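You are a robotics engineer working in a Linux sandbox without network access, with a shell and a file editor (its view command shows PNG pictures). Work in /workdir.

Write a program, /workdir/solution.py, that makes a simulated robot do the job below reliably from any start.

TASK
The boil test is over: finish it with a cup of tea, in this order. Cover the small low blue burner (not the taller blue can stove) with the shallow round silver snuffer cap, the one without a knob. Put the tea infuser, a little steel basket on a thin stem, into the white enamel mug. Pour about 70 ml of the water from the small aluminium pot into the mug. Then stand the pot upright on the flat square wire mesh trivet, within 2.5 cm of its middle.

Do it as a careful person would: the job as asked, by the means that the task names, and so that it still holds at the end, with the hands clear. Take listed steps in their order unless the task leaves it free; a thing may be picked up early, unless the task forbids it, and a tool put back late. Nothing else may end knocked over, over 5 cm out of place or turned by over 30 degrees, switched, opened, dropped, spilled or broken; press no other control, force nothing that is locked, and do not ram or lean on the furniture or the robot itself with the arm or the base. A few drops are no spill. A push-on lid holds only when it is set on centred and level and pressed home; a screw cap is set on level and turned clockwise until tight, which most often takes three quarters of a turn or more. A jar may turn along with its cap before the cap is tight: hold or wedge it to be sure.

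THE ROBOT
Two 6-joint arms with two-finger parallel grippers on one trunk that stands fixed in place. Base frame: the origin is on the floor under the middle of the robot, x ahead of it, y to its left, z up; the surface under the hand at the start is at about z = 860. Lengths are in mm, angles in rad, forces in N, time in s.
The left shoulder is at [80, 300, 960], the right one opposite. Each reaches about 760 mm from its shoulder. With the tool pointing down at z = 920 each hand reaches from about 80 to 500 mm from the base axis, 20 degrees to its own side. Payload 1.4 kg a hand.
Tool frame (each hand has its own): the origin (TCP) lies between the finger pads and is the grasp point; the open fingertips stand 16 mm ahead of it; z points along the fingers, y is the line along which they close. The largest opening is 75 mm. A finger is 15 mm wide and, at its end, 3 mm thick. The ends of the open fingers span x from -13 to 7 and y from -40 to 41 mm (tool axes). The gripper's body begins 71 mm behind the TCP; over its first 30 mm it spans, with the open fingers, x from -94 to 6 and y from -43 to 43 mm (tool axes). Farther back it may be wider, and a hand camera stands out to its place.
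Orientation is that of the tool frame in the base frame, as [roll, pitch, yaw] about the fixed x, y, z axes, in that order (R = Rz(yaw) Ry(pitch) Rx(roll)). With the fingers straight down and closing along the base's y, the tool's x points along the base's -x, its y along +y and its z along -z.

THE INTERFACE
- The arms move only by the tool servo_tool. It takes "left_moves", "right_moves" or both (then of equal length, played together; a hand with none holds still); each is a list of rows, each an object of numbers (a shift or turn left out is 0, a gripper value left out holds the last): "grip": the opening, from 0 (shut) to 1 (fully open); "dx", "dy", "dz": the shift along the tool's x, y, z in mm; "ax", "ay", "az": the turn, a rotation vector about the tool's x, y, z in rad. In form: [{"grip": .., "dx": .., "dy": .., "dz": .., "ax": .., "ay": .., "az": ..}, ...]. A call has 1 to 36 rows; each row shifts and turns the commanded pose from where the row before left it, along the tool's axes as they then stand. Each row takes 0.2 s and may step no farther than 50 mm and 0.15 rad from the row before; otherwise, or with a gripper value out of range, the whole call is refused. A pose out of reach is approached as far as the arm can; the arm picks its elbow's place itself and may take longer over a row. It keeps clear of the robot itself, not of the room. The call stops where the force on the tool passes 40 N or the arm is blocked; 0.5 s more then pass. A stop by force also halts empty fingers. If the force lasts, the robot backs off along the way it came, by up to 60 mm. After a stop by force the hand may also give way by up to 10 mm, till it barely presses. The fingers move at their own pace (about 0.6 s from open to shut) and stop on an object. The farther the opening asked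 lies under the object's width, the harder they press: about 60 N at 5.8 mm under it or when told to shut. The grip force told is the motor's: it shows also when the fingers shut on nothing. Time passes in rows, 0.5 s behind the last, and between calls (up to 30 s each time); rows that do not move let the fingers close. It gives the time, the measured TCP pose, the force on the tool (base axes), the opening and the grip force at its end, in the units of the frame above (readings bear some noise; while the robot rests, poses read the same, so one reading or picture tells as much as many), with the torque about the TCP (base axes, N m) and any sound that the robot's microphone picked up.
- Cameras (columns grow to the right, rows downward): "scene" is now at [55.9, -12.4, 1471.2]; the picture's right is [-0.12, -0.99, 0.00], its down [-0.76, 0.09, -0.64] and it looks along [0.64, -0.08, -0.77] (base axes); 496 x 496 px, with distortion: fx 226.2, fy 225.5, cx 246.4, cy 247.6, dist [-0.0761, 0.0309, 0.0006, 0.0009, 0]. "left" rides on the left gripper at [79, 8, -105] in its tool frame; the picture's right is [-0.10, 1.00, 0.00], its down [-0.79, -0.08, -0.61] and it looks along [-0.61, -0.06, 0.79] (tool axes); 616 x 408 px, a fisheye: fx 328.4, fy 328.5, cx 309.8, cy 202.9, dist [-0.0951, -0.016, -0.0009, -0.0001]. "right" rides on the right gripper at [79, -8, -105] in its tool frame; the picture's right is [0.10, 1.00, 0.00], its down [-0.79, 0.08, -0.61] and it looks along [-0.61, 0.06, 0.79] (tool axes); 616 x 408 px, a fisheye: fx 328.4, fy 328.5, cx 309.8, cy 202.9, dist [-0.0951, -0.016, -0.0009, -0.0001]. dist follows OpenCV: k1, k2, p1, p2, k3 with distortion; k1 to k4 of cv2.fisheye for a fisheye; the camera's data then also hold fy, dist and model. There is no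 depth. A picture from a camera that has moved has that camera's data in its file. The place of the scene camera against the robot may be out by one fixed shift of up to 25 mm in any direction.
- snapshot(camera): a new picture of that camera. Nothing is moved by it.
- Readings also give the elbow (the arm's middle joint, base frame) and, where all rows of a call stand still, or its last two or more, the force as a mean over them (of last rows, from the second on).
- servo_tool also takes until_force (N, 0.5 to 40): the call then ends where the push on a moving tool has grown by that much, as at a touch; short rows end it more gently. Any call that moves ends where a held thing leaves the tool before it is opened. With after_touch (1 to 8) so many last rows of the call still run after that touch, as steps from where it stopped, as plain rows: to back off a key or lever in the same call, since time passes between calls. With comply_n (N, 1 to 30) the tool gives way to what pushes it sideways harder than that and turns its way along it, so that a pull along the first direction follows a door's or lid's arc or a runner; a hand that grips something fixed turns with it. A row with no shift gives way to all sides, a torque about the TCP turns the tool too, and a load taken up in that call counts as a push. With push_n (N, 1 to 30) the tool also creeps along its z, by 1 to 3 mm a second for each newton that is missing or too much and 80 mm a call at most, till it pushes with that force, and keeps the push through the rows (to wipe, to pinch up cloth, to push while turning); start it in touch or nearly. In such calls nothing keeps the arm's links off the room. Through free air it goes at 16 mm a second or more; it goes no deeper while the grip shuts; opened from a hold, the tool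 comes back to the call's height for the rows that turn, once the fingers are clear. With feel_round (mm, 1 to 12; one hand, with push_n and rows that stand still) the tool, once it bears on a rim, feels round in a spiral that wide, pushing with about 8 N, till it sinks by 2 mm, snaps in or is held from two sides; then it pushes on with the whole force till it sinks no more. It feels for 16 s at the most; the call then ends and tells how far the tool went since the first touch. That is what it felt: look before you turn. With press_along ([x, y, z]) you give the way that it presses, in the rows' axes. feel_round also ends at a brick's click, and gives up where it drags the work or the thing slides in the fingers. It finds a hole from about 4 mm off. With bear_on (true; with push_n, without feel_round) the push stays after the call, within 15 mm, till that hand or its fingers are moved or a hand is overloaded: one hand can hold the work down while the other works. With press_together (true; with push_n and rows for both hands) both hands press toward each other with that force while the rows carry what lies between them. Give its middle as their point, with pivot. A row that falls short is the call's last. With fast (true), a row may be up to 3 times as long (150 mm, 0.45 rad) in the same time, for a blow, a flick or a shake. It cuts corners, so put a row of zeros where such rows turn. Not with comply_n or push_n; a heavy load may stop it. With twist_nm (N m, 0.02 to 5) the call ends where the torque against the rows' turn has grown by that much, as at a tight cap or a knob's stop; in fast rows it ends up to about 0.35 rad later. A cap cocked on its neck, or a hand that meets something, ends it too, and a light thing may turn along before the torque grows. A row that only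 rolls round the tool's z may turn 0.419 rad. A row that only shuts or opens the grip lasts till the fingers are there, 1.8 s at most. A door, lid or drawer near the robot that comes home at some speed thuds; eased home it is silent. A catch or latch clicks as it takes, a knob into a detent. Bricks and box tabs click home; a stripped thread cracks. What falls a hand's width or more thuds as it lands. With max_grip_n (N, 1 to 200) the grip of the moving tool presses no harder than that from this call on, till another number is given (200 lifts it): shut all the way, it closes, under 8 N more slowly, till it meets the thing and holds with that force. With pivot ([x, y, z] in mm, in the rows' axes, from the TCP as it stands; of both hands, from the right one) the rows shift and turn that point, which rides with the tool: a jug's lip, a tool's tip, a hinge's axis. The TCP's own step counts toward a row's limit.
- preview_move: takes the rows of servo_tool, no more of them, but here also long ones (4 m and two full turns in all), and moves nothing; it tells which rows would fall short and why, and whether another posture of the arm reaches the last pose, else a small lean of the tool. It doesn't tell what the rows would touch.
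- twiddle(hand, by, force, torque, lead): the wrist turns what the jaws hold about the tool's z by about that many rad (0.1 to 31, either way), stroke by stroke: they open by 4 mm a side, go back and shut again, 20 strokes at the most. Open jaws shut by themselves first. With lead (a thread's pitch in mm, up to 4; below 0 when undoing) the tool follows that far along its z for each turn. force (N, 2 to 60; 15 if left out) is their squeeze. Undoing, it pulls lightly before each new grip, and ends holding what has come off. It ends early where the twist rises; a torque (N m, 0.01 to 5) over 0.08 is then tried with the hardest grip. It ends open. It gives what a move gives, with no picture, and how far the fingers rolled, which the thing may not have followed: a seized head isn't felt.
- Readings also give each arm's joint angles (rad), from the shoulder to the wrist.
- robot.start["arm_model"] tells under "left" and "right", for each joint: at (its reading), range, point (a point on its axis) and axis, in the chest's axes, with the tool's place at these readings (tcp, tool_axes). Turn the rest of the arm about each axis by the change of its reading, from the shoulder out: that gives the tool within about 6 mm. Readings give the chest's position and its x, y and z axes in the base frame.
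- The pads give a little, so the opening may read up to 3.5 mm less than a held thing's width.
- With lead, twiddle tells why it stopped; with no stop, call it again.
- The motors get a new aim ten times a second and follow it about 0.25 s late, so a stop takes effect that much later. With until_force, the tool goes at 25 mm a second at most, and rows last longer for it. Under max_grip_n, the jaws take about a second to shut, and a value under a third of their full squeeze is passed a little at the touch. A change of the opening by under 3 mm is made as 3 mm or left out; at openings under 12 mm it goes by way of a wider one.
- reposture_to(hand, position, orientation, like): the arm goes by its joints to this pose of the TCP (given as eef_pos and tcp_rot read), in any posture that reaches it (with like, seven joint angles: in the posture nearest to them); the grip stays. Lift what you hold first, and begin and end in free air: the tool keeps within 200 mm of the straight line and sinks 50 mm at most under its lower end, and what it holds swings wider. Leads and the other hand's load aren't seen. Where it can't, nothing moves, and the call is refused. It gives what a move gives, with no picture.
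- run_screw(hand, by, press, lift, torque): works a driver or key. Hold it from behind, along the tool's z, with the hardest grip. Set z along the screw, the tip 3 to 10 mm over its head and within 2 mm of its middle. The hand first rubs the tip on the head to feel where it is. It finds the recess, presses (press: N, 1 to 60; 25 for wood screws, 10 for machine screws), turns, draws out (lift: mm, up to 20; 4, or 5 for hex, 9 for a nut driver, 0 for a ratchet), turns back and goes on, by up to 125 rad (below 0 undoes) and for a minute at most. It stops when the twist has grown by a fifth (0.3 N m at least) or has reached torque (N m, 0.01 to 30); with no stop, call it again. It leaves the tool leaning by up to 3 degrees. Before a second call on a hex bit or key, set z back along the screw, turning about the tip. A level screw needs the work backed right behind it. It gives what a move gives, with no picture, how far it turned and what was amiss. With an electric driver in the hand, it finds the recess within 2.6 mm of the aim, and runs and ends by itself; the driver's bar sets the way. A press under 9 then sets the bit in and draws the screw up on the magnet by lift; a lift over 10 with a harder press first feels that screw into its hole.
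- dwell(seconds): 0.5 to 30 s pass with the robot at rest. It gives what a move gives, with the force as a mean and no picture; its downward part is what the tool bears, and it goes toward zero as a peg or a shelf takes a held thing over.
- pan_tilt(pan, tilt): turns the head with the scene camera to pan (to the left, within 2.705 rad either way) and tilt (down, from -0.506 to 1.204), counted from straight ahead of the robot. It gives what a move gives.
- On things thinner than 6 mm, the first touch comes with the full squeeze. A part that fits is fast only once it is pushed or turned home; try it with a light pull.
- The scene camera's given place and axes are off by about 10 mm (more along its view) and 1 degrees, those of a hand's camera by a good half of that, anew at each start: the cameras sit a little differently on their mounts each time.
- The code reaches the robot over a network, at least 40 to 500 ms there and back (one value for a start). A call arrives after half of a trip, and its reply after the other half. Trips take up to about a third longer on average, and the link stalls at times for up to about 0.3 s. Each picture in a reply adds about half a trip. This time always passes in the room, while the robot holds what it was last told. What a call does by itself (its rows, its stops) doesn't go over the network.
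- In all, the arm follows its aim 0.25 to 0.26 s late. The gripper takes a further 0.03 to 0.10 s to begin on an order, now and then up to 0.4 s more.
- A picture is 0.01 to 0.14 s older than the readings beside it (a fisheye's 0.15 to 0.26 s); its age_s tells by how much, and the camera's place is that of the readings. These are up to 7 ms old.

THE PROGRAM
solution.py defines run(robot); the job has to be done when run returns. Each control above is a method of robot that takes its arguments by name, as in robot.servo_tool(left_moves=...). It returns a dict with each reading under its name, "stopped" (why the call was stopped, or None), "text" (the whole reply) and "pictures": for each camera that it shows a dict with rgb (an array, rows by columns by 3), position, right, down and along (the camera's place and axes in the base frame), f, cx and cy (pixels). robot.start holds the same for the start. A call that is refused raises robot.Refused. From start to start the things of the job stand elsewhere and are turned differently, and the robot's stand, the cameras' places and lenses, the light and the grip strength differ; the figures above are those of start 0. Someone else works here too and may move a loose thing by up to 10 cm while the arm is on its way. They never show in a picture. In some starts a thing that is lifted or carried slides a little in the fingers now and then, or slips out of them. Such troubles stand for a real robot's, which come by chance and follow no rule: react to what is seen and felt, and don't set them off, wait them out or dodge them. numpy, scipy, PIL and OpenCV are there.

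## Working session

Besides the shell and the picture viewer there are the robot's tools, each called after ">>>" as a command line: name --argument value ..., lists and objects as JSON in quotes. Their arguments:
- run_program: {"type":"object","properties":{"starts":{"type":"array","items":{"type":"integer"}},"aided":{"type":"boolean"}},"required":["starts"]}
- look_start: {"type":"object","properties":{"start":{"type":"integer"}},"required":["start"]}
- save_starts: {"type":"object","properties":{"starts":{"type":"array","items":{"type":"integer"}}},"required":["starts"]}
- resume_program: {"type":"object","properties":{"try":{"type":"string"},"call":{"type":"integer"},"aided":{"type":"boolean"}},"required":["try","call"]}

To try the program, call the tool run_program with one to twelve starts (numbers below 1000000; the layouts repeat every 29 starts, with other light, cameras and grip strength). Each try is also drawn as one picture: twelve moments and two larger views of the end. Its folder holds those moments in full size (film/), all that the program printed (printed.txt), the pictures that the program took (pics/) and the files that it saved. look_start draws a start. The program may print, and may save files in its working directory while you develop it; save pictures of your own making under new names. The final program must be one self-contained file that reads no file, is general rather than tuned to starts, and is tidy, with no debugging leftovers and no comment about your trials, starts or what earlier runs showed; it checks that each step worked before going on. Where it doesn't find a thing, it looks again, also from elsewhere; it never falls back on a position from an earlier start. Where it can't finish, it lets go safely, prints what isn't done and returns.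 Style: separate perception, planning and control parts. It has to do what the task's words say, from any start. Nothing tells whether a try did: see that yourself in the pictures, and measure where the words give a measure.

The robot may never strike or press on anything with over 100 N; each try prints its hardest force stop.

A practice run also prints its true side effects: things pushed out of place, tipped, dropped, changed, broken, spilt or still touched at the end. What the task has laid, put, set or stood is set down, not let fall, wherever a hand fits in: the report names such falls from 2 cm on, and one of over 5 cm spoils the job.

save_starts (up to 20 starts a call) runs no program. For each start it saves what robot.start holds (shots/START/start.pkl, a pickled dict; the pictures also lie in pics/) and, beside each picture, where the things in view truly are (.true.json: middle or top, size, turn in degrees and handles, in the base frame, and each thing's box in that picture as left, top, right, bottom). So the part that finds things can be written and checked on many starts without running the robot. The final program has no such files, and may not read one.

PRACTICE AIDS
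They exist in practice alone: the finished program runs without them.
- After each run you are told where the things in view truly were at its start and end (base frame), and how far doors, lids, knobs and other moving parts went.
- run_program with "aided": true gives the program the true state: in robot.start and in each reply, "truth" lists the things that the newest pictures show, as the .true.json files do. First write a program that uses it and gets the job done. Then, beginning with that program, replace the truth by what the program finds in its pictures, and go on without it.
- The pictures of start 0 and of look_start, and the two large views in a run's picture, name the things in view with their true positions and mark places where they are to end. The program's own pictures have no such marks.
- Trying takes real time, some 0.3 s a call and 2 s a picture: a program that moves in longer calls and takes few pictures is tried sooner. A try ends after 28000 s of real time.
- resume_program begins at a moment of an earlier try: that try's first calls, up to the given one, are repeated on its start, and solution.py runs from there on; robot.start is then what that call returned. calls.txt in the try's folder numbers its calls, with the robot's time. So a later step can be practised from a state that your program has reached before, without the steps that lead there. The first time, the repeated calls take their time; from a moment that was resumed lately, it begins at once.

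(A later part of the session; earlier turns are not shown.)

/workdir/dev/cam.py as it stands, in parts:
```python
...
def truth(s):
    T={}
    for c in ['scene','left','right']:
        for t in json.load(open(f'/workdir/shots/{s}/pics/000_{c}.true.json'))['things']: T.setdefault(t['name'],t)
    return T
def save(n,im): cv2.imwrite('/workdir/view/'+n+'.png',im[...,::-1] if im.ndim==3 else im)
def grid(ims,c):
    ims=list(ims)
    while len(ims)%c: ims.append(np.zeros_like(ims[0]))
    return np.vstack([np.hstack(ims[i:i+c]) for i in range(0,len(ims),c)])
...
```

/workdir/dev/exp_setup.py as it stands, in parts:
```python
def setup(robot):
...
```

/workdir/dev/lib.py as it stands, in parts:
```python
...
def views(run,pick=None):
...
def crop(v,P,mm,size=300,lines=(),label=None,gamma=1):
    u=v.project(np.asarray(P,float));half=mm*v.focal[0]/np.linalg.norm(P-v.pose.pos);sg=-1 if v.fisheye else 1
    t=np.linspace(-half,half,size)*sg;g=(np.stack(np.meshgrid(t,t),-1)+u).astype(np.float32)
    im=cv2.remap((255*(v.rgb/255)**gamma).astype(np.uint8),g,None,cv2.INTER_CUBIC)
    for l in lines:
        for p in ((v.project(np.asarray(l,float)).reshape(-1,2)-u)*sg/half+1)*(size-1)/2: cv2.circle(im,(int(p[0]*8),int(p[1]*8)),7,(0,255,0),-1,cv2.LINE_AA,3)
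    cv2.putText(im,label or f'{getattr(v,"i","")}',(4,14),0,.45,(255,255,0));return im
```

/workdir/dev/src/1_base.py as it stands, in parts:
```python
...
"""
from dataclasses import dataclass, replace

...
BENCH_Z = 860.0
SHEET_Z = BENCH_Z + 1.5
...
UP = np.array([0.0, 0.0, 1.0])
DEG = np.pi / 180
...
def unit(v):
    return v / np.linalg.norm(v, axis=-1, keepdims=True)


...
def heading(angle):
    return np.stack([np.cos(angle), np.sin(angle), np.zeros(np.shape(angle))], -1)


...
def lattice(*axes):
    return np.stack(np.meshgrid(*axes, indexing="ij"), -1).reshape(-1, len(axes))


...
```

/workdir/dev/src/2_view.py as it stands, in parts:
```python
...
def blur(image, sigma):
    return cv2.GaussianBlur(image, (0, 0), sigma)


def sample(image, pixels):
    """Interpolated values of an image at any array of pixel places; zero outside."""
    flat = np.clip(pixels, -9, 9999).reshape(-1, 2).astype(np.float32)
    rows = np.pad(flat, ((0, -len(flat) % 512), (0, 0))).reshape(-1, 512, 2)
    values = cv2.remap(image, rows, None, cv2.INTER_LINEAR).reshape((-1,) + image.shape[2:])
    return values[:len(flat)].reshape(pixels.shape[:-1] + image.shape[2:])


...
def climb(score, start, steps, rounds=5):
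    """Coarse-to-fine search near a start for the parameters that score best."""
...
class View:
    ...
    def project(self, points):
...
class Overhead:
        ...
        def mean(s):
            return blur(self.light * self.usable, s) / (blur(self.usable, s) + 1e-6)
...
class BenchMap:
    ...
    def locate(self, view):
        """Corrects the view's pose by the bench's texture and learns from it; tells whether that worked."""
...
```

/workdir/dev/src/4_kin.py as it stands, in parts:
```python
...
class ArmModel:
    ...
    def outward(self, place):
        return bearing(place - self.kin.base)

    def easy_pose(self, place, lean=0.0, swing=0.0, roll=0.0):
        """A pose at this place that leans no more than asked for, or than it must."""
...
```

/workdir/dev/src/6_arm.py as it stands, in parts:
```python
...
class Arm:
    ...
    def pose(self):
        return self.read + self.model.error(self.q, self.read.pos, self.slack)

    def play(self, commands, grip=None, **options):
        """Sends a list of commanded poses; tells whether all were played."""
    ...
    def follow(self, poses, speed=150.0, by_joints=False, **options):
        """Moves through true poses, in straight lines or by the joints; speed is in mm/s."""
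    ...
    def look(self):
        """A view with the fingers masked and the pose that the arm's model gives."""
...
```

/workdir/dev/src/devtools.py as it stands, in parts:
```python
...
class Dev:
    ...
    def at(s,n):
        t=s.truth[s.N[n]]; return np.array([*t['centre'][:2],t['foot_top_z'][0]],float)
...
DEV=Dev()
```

View /workdir/view/a.png

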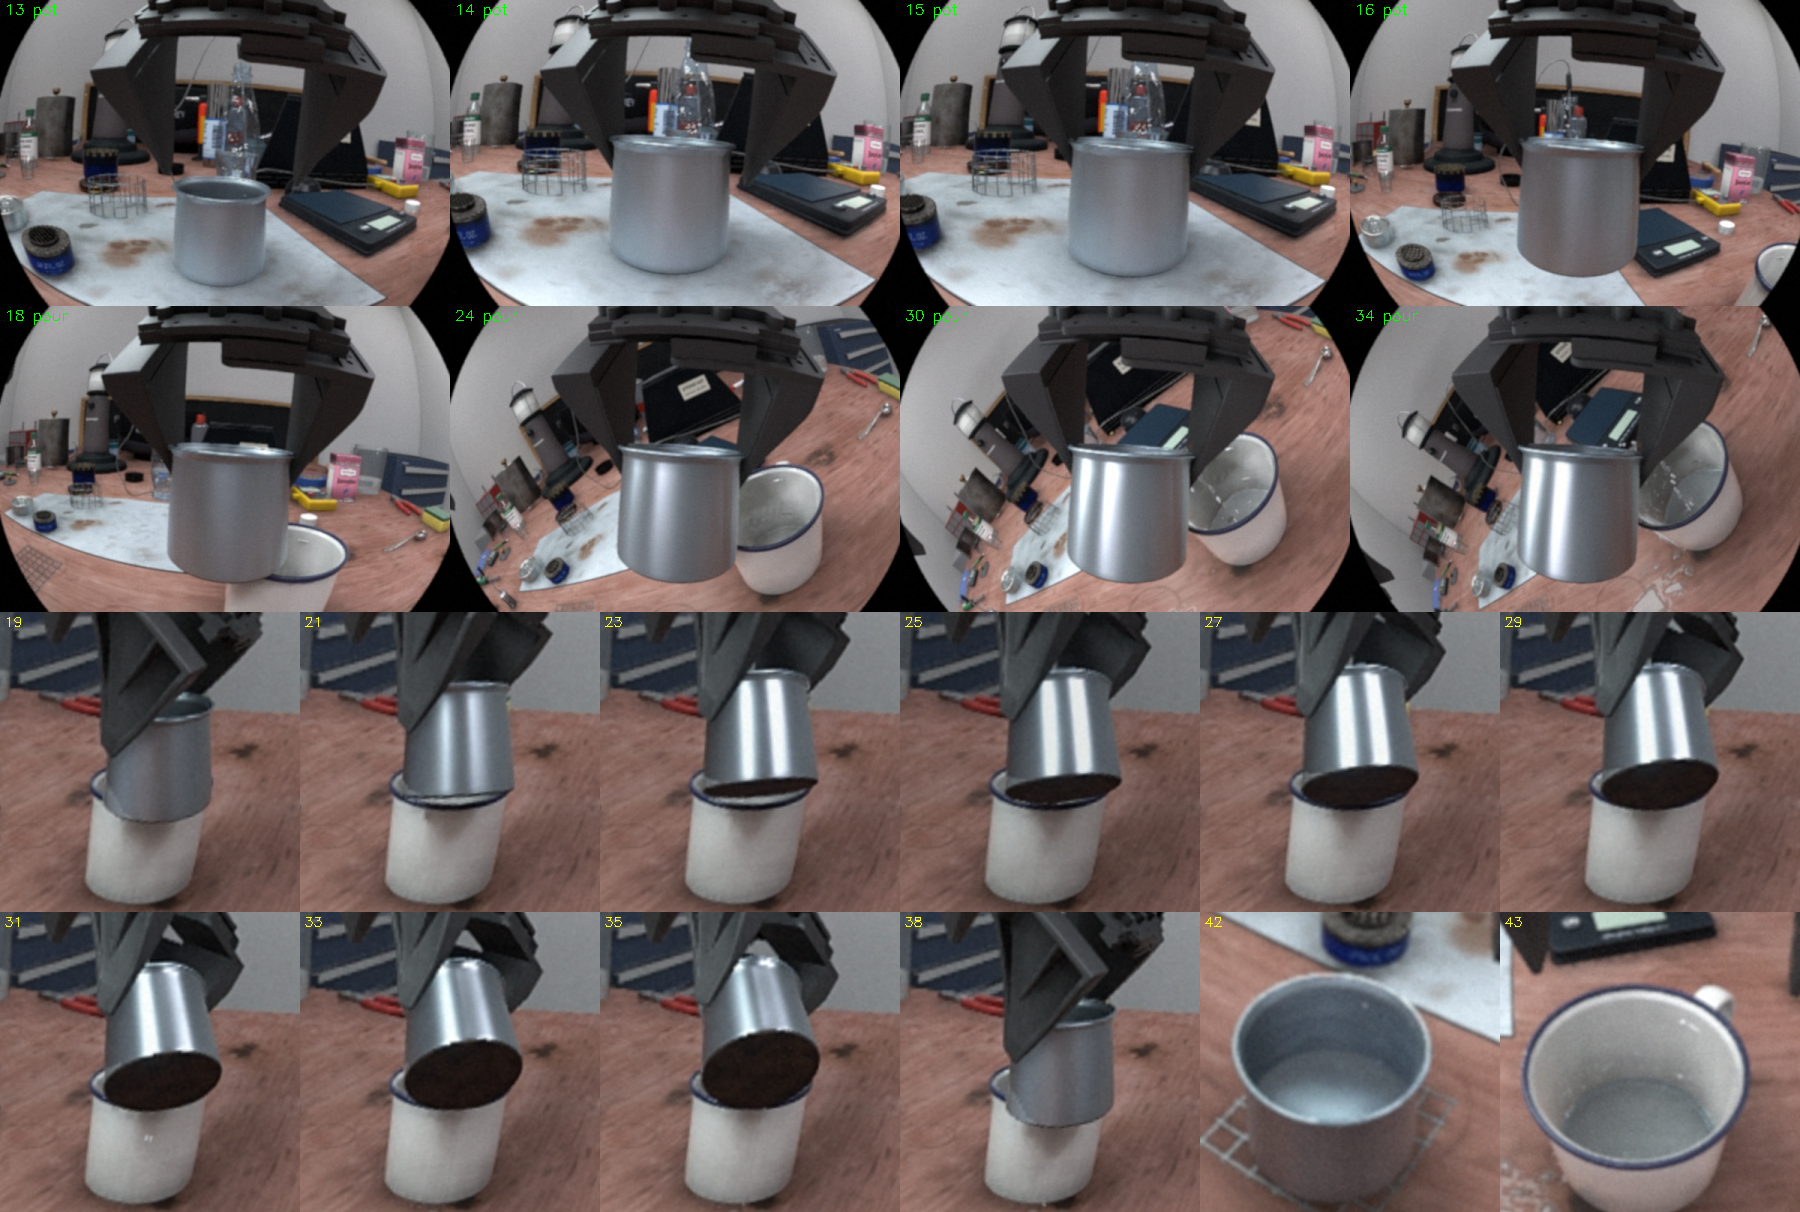

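```bash
cd /workdir/dev; python3 -c "
from lib import *
V=views('006*')
save('a',grid([crop(V[i],np.array([490,-300,915]),85,450) for i in (22,24,26,28,30,32,34)]+[crop(V[43],np.array([490,-300,880]),90,450)],4))"
```

```text
(no output)
```

View /workdir/view/a.png

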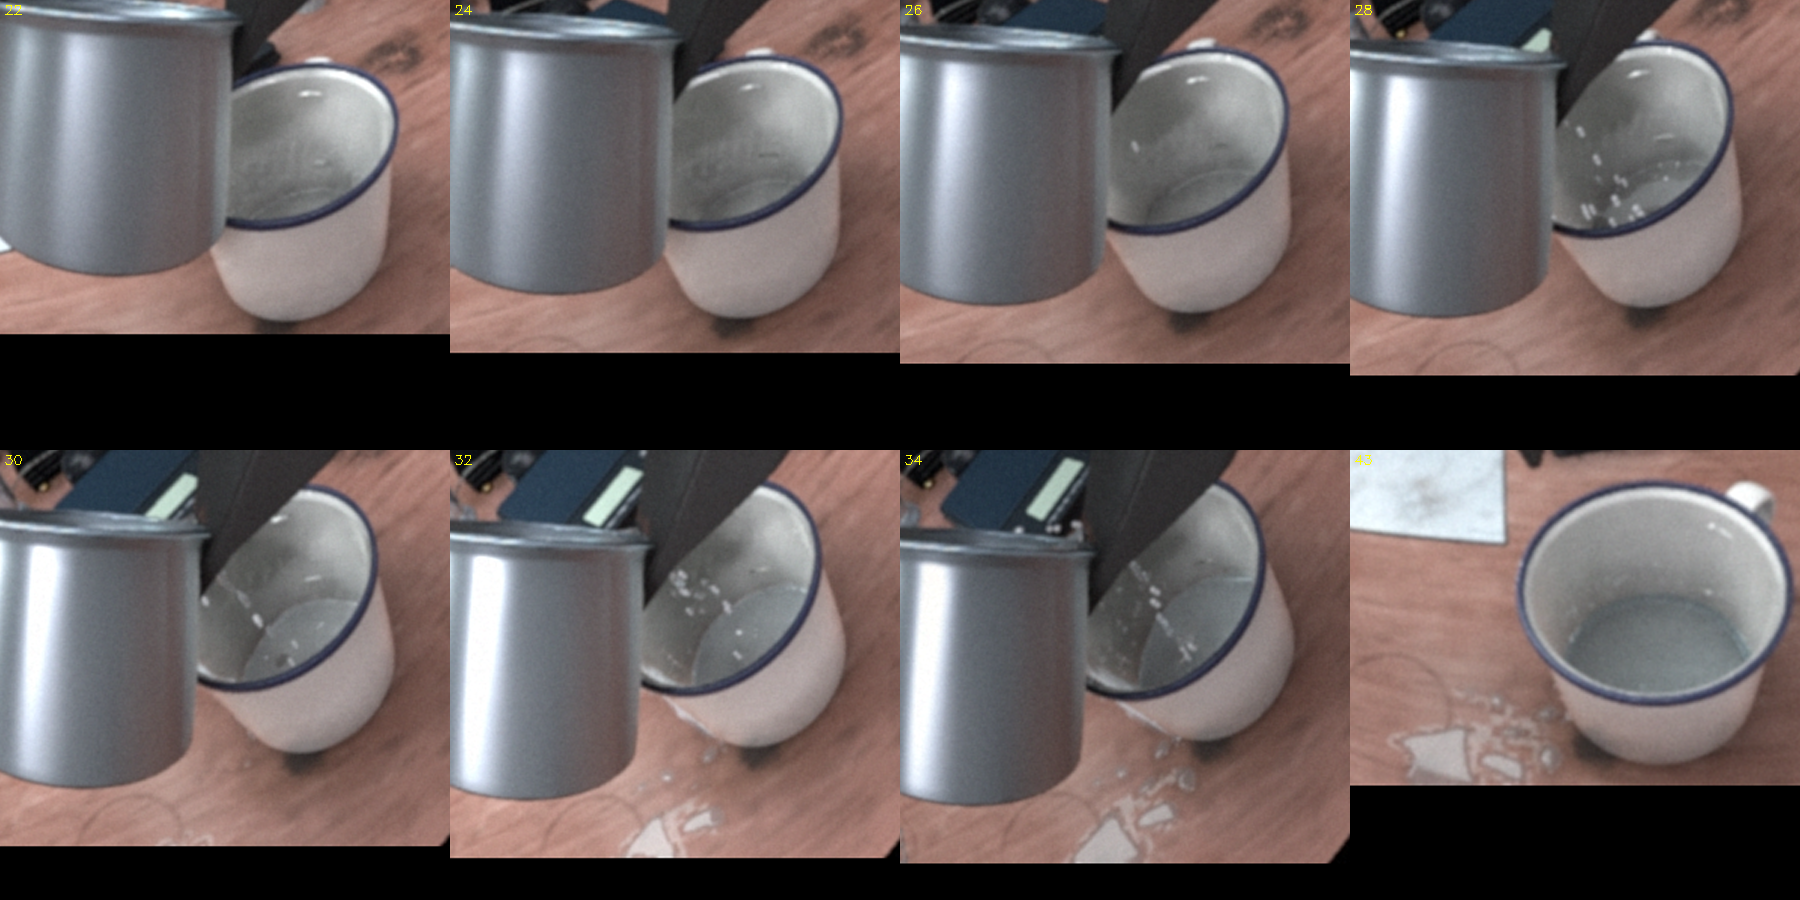

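```bash
cd /workdir/dev; cat src/1_base.py src/devtools.py src/2_view.py src/4_kin.py src/6_arm.py exp_setup.py - > ../solution.py <<'E'
def main(robot):
    bench,L,R=setup(robot)
    for n,a,hs in (('infuser',L,[(-20,135,0),(-45,120,30),(-45,95,45)]),('cap',L,[(-70,140,0),(-40,70,0),(-35,45,45)]),('burner',R,[(-70,130,0),(-40,60,0),(-35,45,50)]),('pot',R,[(-70,230,0),(-40,150,0),(-60,90,0),(-70,60,58)]),('mug',R,[(50,200,0),(10,130,0),(-60,110,45)]),('trivet',R,[(-10,90,0)])):
        DEV.tag=n;c=DEV.at(n);out=heading(a.model.outward(c))
        a.follow([a.model.easy_pose(c-out*70+170*UP)],by_joints=True)
        for d,h,l in hs:
            a.follow([a.model.easy_pose(c+out*d+h*UP,l*DEG)],by_joints=True);a.play([a.command]);v=a.look();print(n,bench.locate(v),v.info)
        a.follow([a.model.easy_pose(c-out*70+170*UP)],by_joints=True)
        if n=='cap':a.follow([a.park],by_joints=True)
E
```

```text
(no output)
```

>>> run_program --starts '[4]' --aided true

```text
start 4: the program ran to its end; ended at 175 s after 105 calls; force stops 0; side effects: none; picture: runs/007_start4/film.png
truly, at the start (base frame, mm): silver snuffer cap middle [626.0, 174.0, 871.0], turned -172.0 degrees; small blue burner middle [628.0, 45.0, 873.0], turned -80.0 degrees; steel tea infuser middle [382.0, 184.0, 912.0], turned -81.0 degrees; enamel mug middle [440.0, -160.0, 900.0], turned -108.0 degrees; aluminium pot middle [720.0, -56.0, 891.0], turned -17.0 degrees; mesh trivet top top [495.0, 30.0, 862.0], turned -90.0 degrees; square mesh trivet middle [495.0, 30.0, 861.0], turned -90.0 degrees; lighter trigger middle [617.0, 490.0, 881.0], slid to -0.0 (shut 0.0, open 3.0); scale power button middle [669.0, -182.0, 876.0], slid to -0.0 (shut 0.0, open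 2.0); scale tare button middle [693.0, -265.0, 876.0], slid to -0.0 (shut 0.0, open 2.0); green long lighter middle [619.0, 463.0, 870.0], turned -86.0 degrees; teaspoon middle [605.0, -500.0, 867.0], turned -87.0 degrees; white bottle cap middle [740.0, -345.0, 867.0], turned -90.0 degrees; black digital scale middle [736.0, -207.0, 869.0], turned -74.0 degrees; aluminium pot lid middle [745.0, 405.0, 870.0], turned -90.0 degrees; stopwatch start button middle [717.0, 492.0, 878.0], slid to -0.0 (shut 0.0, open 2.0)
truly, at the end (base frame, mm): silver snuffer cap middle [626.0, 174.0, 871.0], turned -172.0 degrees; small blue burner middle [628.0, 45.0, 873.0], turned -80.0 degrees; steel tea infuser middle [382.0, 184.0, 912.0], turned -81.0 degrees; enamel mug middle [440.0, -160.0, 900.0], turned -108.0 degrees; aluminium pot middle [720.0, -56.0, 891.0], turned -17.0 degrees; mesh trivet top top [495.0, 30.0, 862.0], turned -90.0 degrees; square mesh trivet middle [495.0, 30.0, 861.0], turned -90.0 degrees; aluminium heat sheet middle [694.0, 30.0, 861.0], turned -90.0 degrees; scale power button middle [669.0, -182.0, 876.0], slid to -0.0 (shut 0.0, open 2.0); small mesh pot stand middle [739.0, 68.0, 880.0], turned -62.0 degrees; green long lighter middle [619.0, 463.0, 870.0], turned -86.0 degrees; scale tare button middle [693.0, -265.0, 876.0], slid to -0.0 (shut 0.0, open 2.0); black digital scale middle [736.0, -207.0, 869.0], turned -74.0 degrees; thermometer probe middle [856.0, -78.0, 981.0], turned -90.0 degrees; clear water bottle middle [852.0, -71.0, 958.0], turned -90.0 degrees; flat brown burner middle [815.0, 135.0, 867.0], turned -30.0 degrees
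truly, parts that move: lighter trigger slides from 0 (shut) to 3 (open) mm: -0 at the start, -0 to -0 on the way, -0 at the end; scale power button slides from 0 (shut) to 2 (open) mm: -0 at the start, -0 to -0 on the way, -0 at the end; scale tare button slides from 0 (shut) to 2 (open) mm: -0 at the start, -0 to -0 on the way, -0 at the end; stopwatch start button slides from 0 (shut) to 2 (open) mm: -0 at the start, -0 to -0 on the way, -0 at the end
```

```bash
cd /workdir/dev; grep -c False ../runs/007*/log.txt; cat > t1.py <<'E'
from lib import *
V=views('007*');T=truth(4)
ims=[]
for v in V[11:]:
    t=T[Dev.N[v.tag]];c=np.array(t['centre']);r=min(t['size'][:2])/2
    a=heading(np.arange(0,6.28,.4))*r+c*[1,1,0]
    ims.append(crop(v,c,dict(infuser=62,cap=45,burner=36,pot=55,mug=72,trivet=65)[v.tag],300,[a+UP*z for z in t['foot_top_z']],gamma=.8))
save('a',grid(ims,6))
E
python3 t1.py
```

```text
1
```

View /workdir/view/a.png

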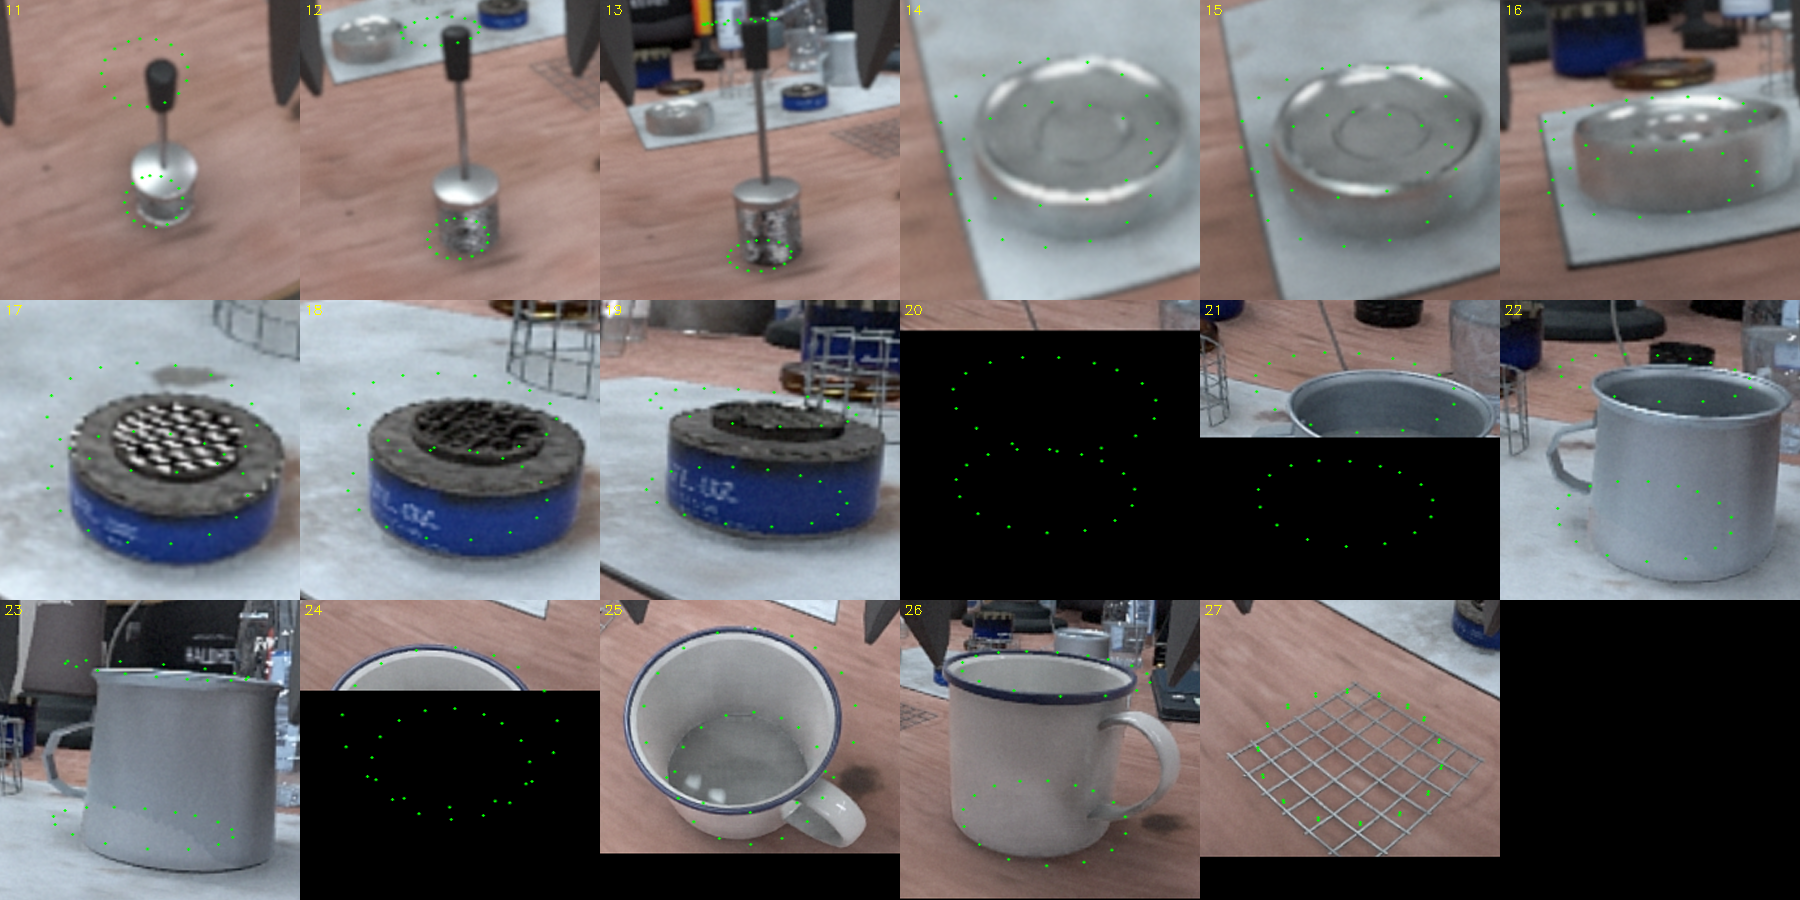

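```bash
cd /workdir/dev; sed -i 's/^from dataclasses import dataclass, replace/from dataclasses import dataclass, replace\nfrom functools import cached_property, lru_cache/' src/1_base.py
cat > src/3_things.py <<'E'
# ======================================================================================
# Perception: the things of the job
# ======================================================================================

def ramp(value, zero, one):
    return np.clip((value - zero) / (one - zero), 0, 1)


class Cues:
    """Colour classes and edge directions of a view; the bench's wood is the reference for light and colour."""

    WOOD = np.array([1.26, 0.91, 0.83], np.float32)

    def __init__(self, view):
        smooth = blur(view.rgb, 1.5) + 4
        redness = np.log(smooth[..., 0] / smooth[..., 1])
        wood = (view.clear > 0) & (redness > 0.15) & (redness < 0.6) & (smooth[..., 0] > 70)
        reference = np.median(smooth[wood], axis=0) if wood.sum() > 300 else 125 * self.WOOD
        self.rgb = (view.rgb + 4) / reference * self.WOOD
        r, g, b = np.moveaxis(blur(self.rgb, 0.7) + 0.05, -1, 0)
        self.light = (r + g + b) / 3 - 0.05
        self.redness = np.log(r / g)
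        grey = ramp(self.redness, 0.24, 0.12) * ramp(np.abs(np.log(b / g)), 0.35, 0.2)
        blue = ramp(np.log(b / np.maximum(r, g)), 0.15, 0.4)
        self.classes = dict(
            blue=blue, grey=grey, dark=ramp(self.light, 0.8, 0.5), lit=ramp(self.light, 0.45, 0.75),
            metal=grey * ramp(self.light, 0.4, 0.7), white=grey * ramp(self.light, 0.85, 1.15),
            dull=ramp(self.light, 1.1, 0.8) * (1 - blue),
            line=ramp(np.log(blur(r, 3) / r), 0.02, 0.15) * ramp(np.log(b / g), -0.03, 0.06))
        self.fields = {}

    def edges(self, sigma):
        """The colour gradient's doubled angle as a vector, with its square as the third channel."""
        if sigma not in self.fields:
            gy, gx = np.gradient(np.log(blur(self.rgb, sigma) + 0.15), axis=(0, 1))
            gx, gy = (sigma * (2 * g - g.mean(-1, keepdims=True)) for g in (gx, gy))
            self.fields[sigma] = np.stack([(gx * gx - gy * gy).mean(-1), 2 * (gx * gy).mean(-1), (gx * gx + gy * gy).mean(-1)], -1)
        return self.fields[sigma]


@lru_cache(maxsize=12)
def cues(view):
    return Cues(view)


def arc(radius, height, first=-180, last=180, pieces=24):
    """Points (radius, angle, height) round a thing's axis; angle 0 faces the camera, 90 degrees is its outline."""
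    return np.column_stack(np.broadcast_arrays(radius, np.linspace(first, last, pieces + 1) * DEG, height))


def upright(radius, angle, low, high, pieces=4):
    return np.column_stack(np.broadcast_arrays(radius, angle * DEG, np.linspace(low, high, pieces + 1)))


def sides(radius, low, high, pieces=4):
    return [upright(radius, angle, low, high, pieces) for angle in (-90, 90)]


@dataclass(frozen=True, eq=False)
class Shape:
    """A round thing: its size, the edges that it shows and the colours that it has at some points."""

    name: str
    radius: float
    height: float
    floor: float
    lines: list
    colours: list

    @staticmethod
    def place(points, view, feet, axes):
        """The points for each supposed foot and axis of the thing."""
        axes = np.broadcast_to(axes, feet.shape)
        toward = view.pose.pos - feet
        toward -= axes * (toward * axes).sum(-1, keepdims=True)
        distance = np.linalg.norm(toward, axis=-1, keepdims=True) + 1e-6
        radius, angle, height = points.T
        angle = angle - np.sin(angle) * np.arcsin(np.minimum(radius / distance, 0.8))
        local = np.stack(np.broadcast_arrays(radius * np.cos(angle), radius * np.sin(angle), height), -1)
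        frames = np.stack([toward / distance, np.cross(axes, toward / distance), axes], 1)
        return feet[:, None] + local @ frames

    def colour_fit(self, view, feet, axes=UP):
        fit = 1.0
        for name, points in self.colours:
            pixels = view.project(self.place(points, view, feet, axes))
            seen = sample(view.clear, pixels)
            fit = fit * (0.1 + 0.9 * ((sample(cues(view).classes[name], pixels) * seen).sum(1) + 0.3) / (seen.sum(1) + 0.6))
        return fit ** 0.5

    def edge_fit(self, view, feet, axes=UP, sigma=1.0, sharp=False):
        """How well the view's edges run along the lines, and what share of the lines is in sight."""
        along, seen = [], []
        for line in self.lines:
            pixels = view.project(self.place(line, view, feet, axes))
            middle, (dx, dy) = (pixels[:, 1:] + pixels[:, :-1]) / 2, np.moveaxis(unit(np.diff(pixels, axis=1) + 1e-9), -1, 0)
            c, s, energy = np.moveaxis(sample(cues(view).edges(sigma), middle), -1, 0)
            along.append((c * (dx * dx - dy * dy) + 2 * s * dx * dy) / (energy + 0.012 ** 2) ** (0.75 if sharp else 1))
            seen.append(sample(view.clear, middle))
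        along, seen = np.hstack(along), np.hstack(seen)
        return (along * seen).mean(1) / np.maximum(seen.mean(1), 0.75), seen.mean(1)

    def outline(self, view, foot, axis=UP):
        rings = np.vstack([arc(self.radius, 0), arc(self.radius, self.height)])
        return cv2.convexHull(view.project(self.place(rings, view, foot[None], axis)[0]).astype(np.float32))[:, 0]


CAP = Shape("snuffer cap", 32.3, 19, SHEET_Z,
            [arc(32, 17.5), arc(32.3, 0.3, -85, 85, 12), *sides(32.3, 2, 16, 3)],
            [("metal", np.vstack([arc(r, 18, pieces=6)[1:] for r in (10, 24)]))])
BURNER = Shape("burner", 24.5, 22, SHEET_Z,
               [arc(24.5, 18, 95, 265, 12), arc(24.5, 17, -85, 85, 10), arc(24.2, 0.5, -85, 85, 12), *sides(24.5, 2, 16, 3)],
               [("blue", np.vstack([arc(24.5, z, -60, 60, 4) for z in (6, 11)])), ("dull", arc(19.5, 18.5, pieces=10)[1:]),
                ("lit", np.vstack([arc(34, 0, -90, 90, 4), arc(32, 22, 100, 260, 6)]))])
POT = Shape("pot", 34, 58.5, SHEET_Z,
            [arc(34, 57.5, 95, 265, 12), arc(31.5, 58, -90, 90, 12), arc(31.5, 1, -85, 85, 14), *sides(32.3, 5, 52, 7)],
            [("metal", np.vstack([arc(32, z, -50, 50, 3) for z in (12, 40)])), ("grey", arc(22, 58, pieces=8)[1:]),
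             ("dull", arc(22, 58, pieces=8)[1:])])
MUG = Shape("mug", 43, 80, BENCH_Z,
            [arc(43, 78.5), arc(39.5, 78.5), arc(39.5, 1.5, -85, 85, 12), *sides(41, 8, 72, 6)],
            [("white", arc(33, 78.5, 60, 300, 8)), ("line", arc(41.4, 78.5, pieces=16)[1:])])
INFUSER = Shape("infuser", 14.5, 105, BENCH_Z,
                [arc(14.5, 31, pieces=12), arc(13.5, 0.5, -80, 80, 5), *sides(13.5, 3, 28, 3), *sides(4.5, 85, 103, 4), *sides(2, 45, 80, 4)],
                [("dark", upright(0, 0, 88, 101, 3)), ("grey", upright(0, 0, 88, 101, 3)), ("metal", arc(9, 33, -130, 130, 6)),
                 ("lit", np.vstack(sides(11, 60, 100, 3)))])


def search(shape, views, feet, axes=UP):
    """The fit of each supposed foot, over all the views that show it."""
    axes = np.broadcast_to(axes, feet.shape)
    total, weight = np.zeros(len(feet)), np.zeros(len(feet))
    for view in views:
        sight = np.prod([sample(view.clear, view.project(feet + axes * h)) for h in (0.2 * shape.height, shape.height)], axis=0)
        colour = np.zeros(len(feet))
        if sight.any():
            colour[sight > 0] = shape.colour_fit(view, feet[sight > 0], axes[sight > 0])
        scale = view.focal[0] / np.linalg.norm(feet - view.pose.pos, axis=1)
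        for sigma, low, high in ((0.8, 0, 0.7), (1.5, 0.7, 1.4), (2.5, 1.4, np.inf)):
            some = (colour > 0.35) & (scale > low) & (scale <= high)
            if some.any():
                total[some] += colour[some] * shape.edge_fit(view, feet[some], axes[some], sigma)[0]
        weight += sight
    return total / np.maximum(weight, (len(views) + 1) / 2)


E
cat >> lib.py <<'E'
SH=dict(cap=CAP,burner=BURNER,pot=POT,mug=MUG,infuser=INFUSER)
def foot(t,n):
    c=np.array([*t['centre'][:2],SH[n].floor if n in SH else 860.])
    if n=='mug':c-=16*heading(t['yaw']*DEG)
    if n=='pot':c-=5*heading((t['yaw']+90)*DEG)
    return c
E
cat > t2.py <<'E'
from lib import *
V=views('007*');T=truth(4);ims=[];A=[];B=[]
for n,S in SH.items():
    c=foot(T[Dev.N[n]],n);g=c+lattice(np.arange(-15,16,2.),np.arange(-15,16,2.),[0])
    s=search(S,V[1:],g);p=g[s.argmax()]
    W=[v for v in V[1:] if S.edge_fit(v,p[None])[1]>.95 and np.linalg.norm(v.pose.pos-p)<330]
    p,_=climb(lambda f:sum(S.edge_fit(v,f,sharp=True)[0] for v in W),p,[1,1,1])
    print(n,c,p,s.max(),len(W));A.append(c[0]+1j*c[1]);B.append(p[0]+1j*p[1])
    for l in S.lines:
        d=lattice(np.arange(-2,2.1,.2),[0],np.arange(-3,3.1,.3) if l[0,1]!=l[1,1] else [0])
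        sc=[sum(replace(S,lines=[l+x]).edge_fit(v,p[None],sharp=True)[0][0] for v in W) for x in d];print('   ',l[0,[0,2]],d[np.argmax(sc)][[0,2]],round(max(sc)/len(W),2))
    for v in [v for v in W if v.tag==n][-3:]: ims.append(crop(v,p+UP*S.height/2,max(S.radius*1.4,S.height*.8 if n!='infuser' else 60),300,[S.place(l,v,p[None],UP) for l in S.lines],gamma=.8))
A=np.array(A);B=np.array(B);k=np.polyfit(A,B,1);print(abs(k[0]),np.angle(k[0])/DEG,abs(np.polyval(k,A)-B))
save('a',grid(ims,6))
E
python3 t2.py
```

```text
cap [626.  174.  861.5] [642.62 192.12 862.19] 0.0031931523920063804 2
    [32.  17.5] [-0.8 -0.3] 0.07
    [32.3  0.3] [-2.   2.1] 0.05
    [32.3  2. ] [-1.8  0. ] 0.13
    [32.3  2. ] [-2.  0.] 0.05
burner [628.   45.  861.5] [644.12  62.56 860.  ] 0.014378243240133665 8
    [24.5 18. ] [-0.2  0.9] -0.03
    [24.5 17. ] [ 1. -0.] 0.03
    [24.2  0.5] [ 1.2 -2.7] -0.01
    [24.5  2. ] [2. 0.] 0.08
    [24.5  2. ] [2. 0.] 0.19
pot [718.54 -60.78 861.5 ] [745.04 -47.03 857.75] -0.02911843382779018 5
    [34.  57.5] [1.  1.2] -0.01
    [31.5 58. ] [-1.6 -3. ] -0.01
    [31.5  1. ] [2. 3.] 0.01
    [32.3  5. ] [-1.4  0. ] 0.14
    [32.3  5. ] [-0.4  0. ] 0.04
mug [ 444.94 -144.78  860.  ] [ 455.19 -135.1   856.81] -0.008485611857303977 3
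    [43.  78.5] [-2.   0.6] 0.0
    [39.5 78.5] [0.8 0.6] 0.0
    [39.5  1.5] [-1.2 -2.4] -0.0
    [41.  8.] [-1.6  0. ] -0.0
    [41.  8.] [0.6 0. ] 0.07
infuser [382. 184. 860.] [393.38 194.12 858.81] 0.004171292894255797 5
    [14.5 31. ] [-0.8  0.6] 0.05
    [13.5  0.5] [ 1.8 -3. ] 0.04
    [13.5  3. ] [-1.6  0. ] 0.02
    [13.5  3. ] [0.4 0. ] 0.06
    [ 4.5 85. ] [-2.  0.] 0.1
    [ 4.5 85. ] [-2.  0.] 0.05
    [ 2. 45.] [-2.  0.] -0.02
    [ 2. 45.] [2. 0.] 0.04
1.024983317057353 0.7718662352053614 [0.66 3.12 5.   5.96 5.13]
```

View /workdir/view/a.png

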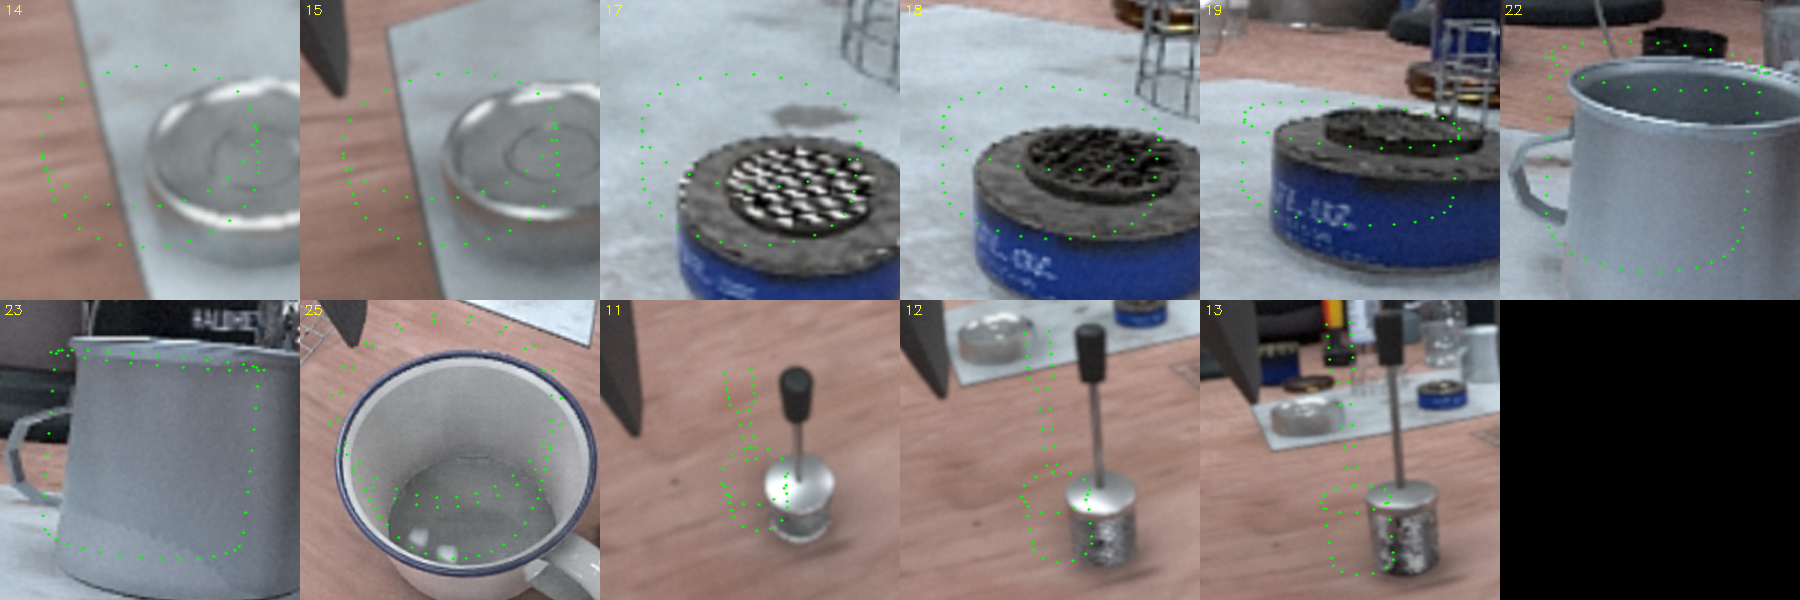

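```bash
cd /workdir/dev; sed -i 's/along.append((c \* (dx \* dx - dy \* dy) + 2 \* s \* dx \* dy)/along.append((c * (dy * dy - dx * dx) - 2 * s * dx * dy)/' src/3_things.py; python3 t2.py
```

```text
cap [626.  174.  861.5] [624.06 164.38 862.19] 0.6889216512671735 6
    [32.  17.5] [0.2 0.6] 0.22
    [32.3  0.3] [-0.8 -1.8] 0.18
    [32.3  2. ] [-0.  0.] 0.21
    [32.3  2. ] [-0.8  0. ] 0.14
burner [628.   45.  861.5] [624.25  34.81 862.19] 0.7222225400747777 9
    [24.5 18. ] [-0.8  0.9] 0.36
    [24.5 17. ] [-0.2 -0.6] 0.3
    [24.2  0.5] [-2.  -1.5] 0.42
    [24.5  2. ] [-0.2  0. ] 0.37
    [24.5  2. ] [-0.6  0. ] 0.34
pot [718.54 -60.78 861.5 ] [713.04 -73.41 861.75] 0.4826085776871403 4
    [34.  57.5] [-2.   1.2] 0.34
    [31.5 58. ] [ 0.2 -0. ] 0.38
    [31.5  1. ] [ 1.8 -1.5] 0.2
    [32.3  5. ] [-0.8  0. ] 0.19
    [32.3  5. ] [-1.4  0. ] 0.28
mug [ 444.94 -144.78  860.  ] [ 436.07 -153.41  860.62] 0.49517755188748763 3
    [43.  78.5] [-1.4 -0. ] 0.41
    [39.5 78.5] [2.  0.3] 0.41
    [39.5  1.5] [0.4 0.6] 0.32
    [41.  8.] [-0.4  0. ] 0.23
    [41.  8.] [-0.6  0. ] 0.2
infuser [382. 184. 860.] [379.88 178.88 861.75] 0.544863913692711 4
    [14.5 31. ] [0.6 0.9] 0.31
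    [13.5  0.5] [ 1.4 -0.9] 0.27
    [13.5  3. ] [0.6 0. ] 0.22
    [13.5  3. ] [0.6 0. ] 0.26
    [ 4.5 85. ] [0.4 0. ] 0.46
    [ 4.5 85. ] [0.4 0. ] 0.46
    [ 2. 45.] [-0.4  0. ] 0.29
    [ 2. 45.] [-0.6  0. ] 0.28
1.005764234585533 -1.06458257473243 [0.39 0.36 0.16 0.62 0.61]
```

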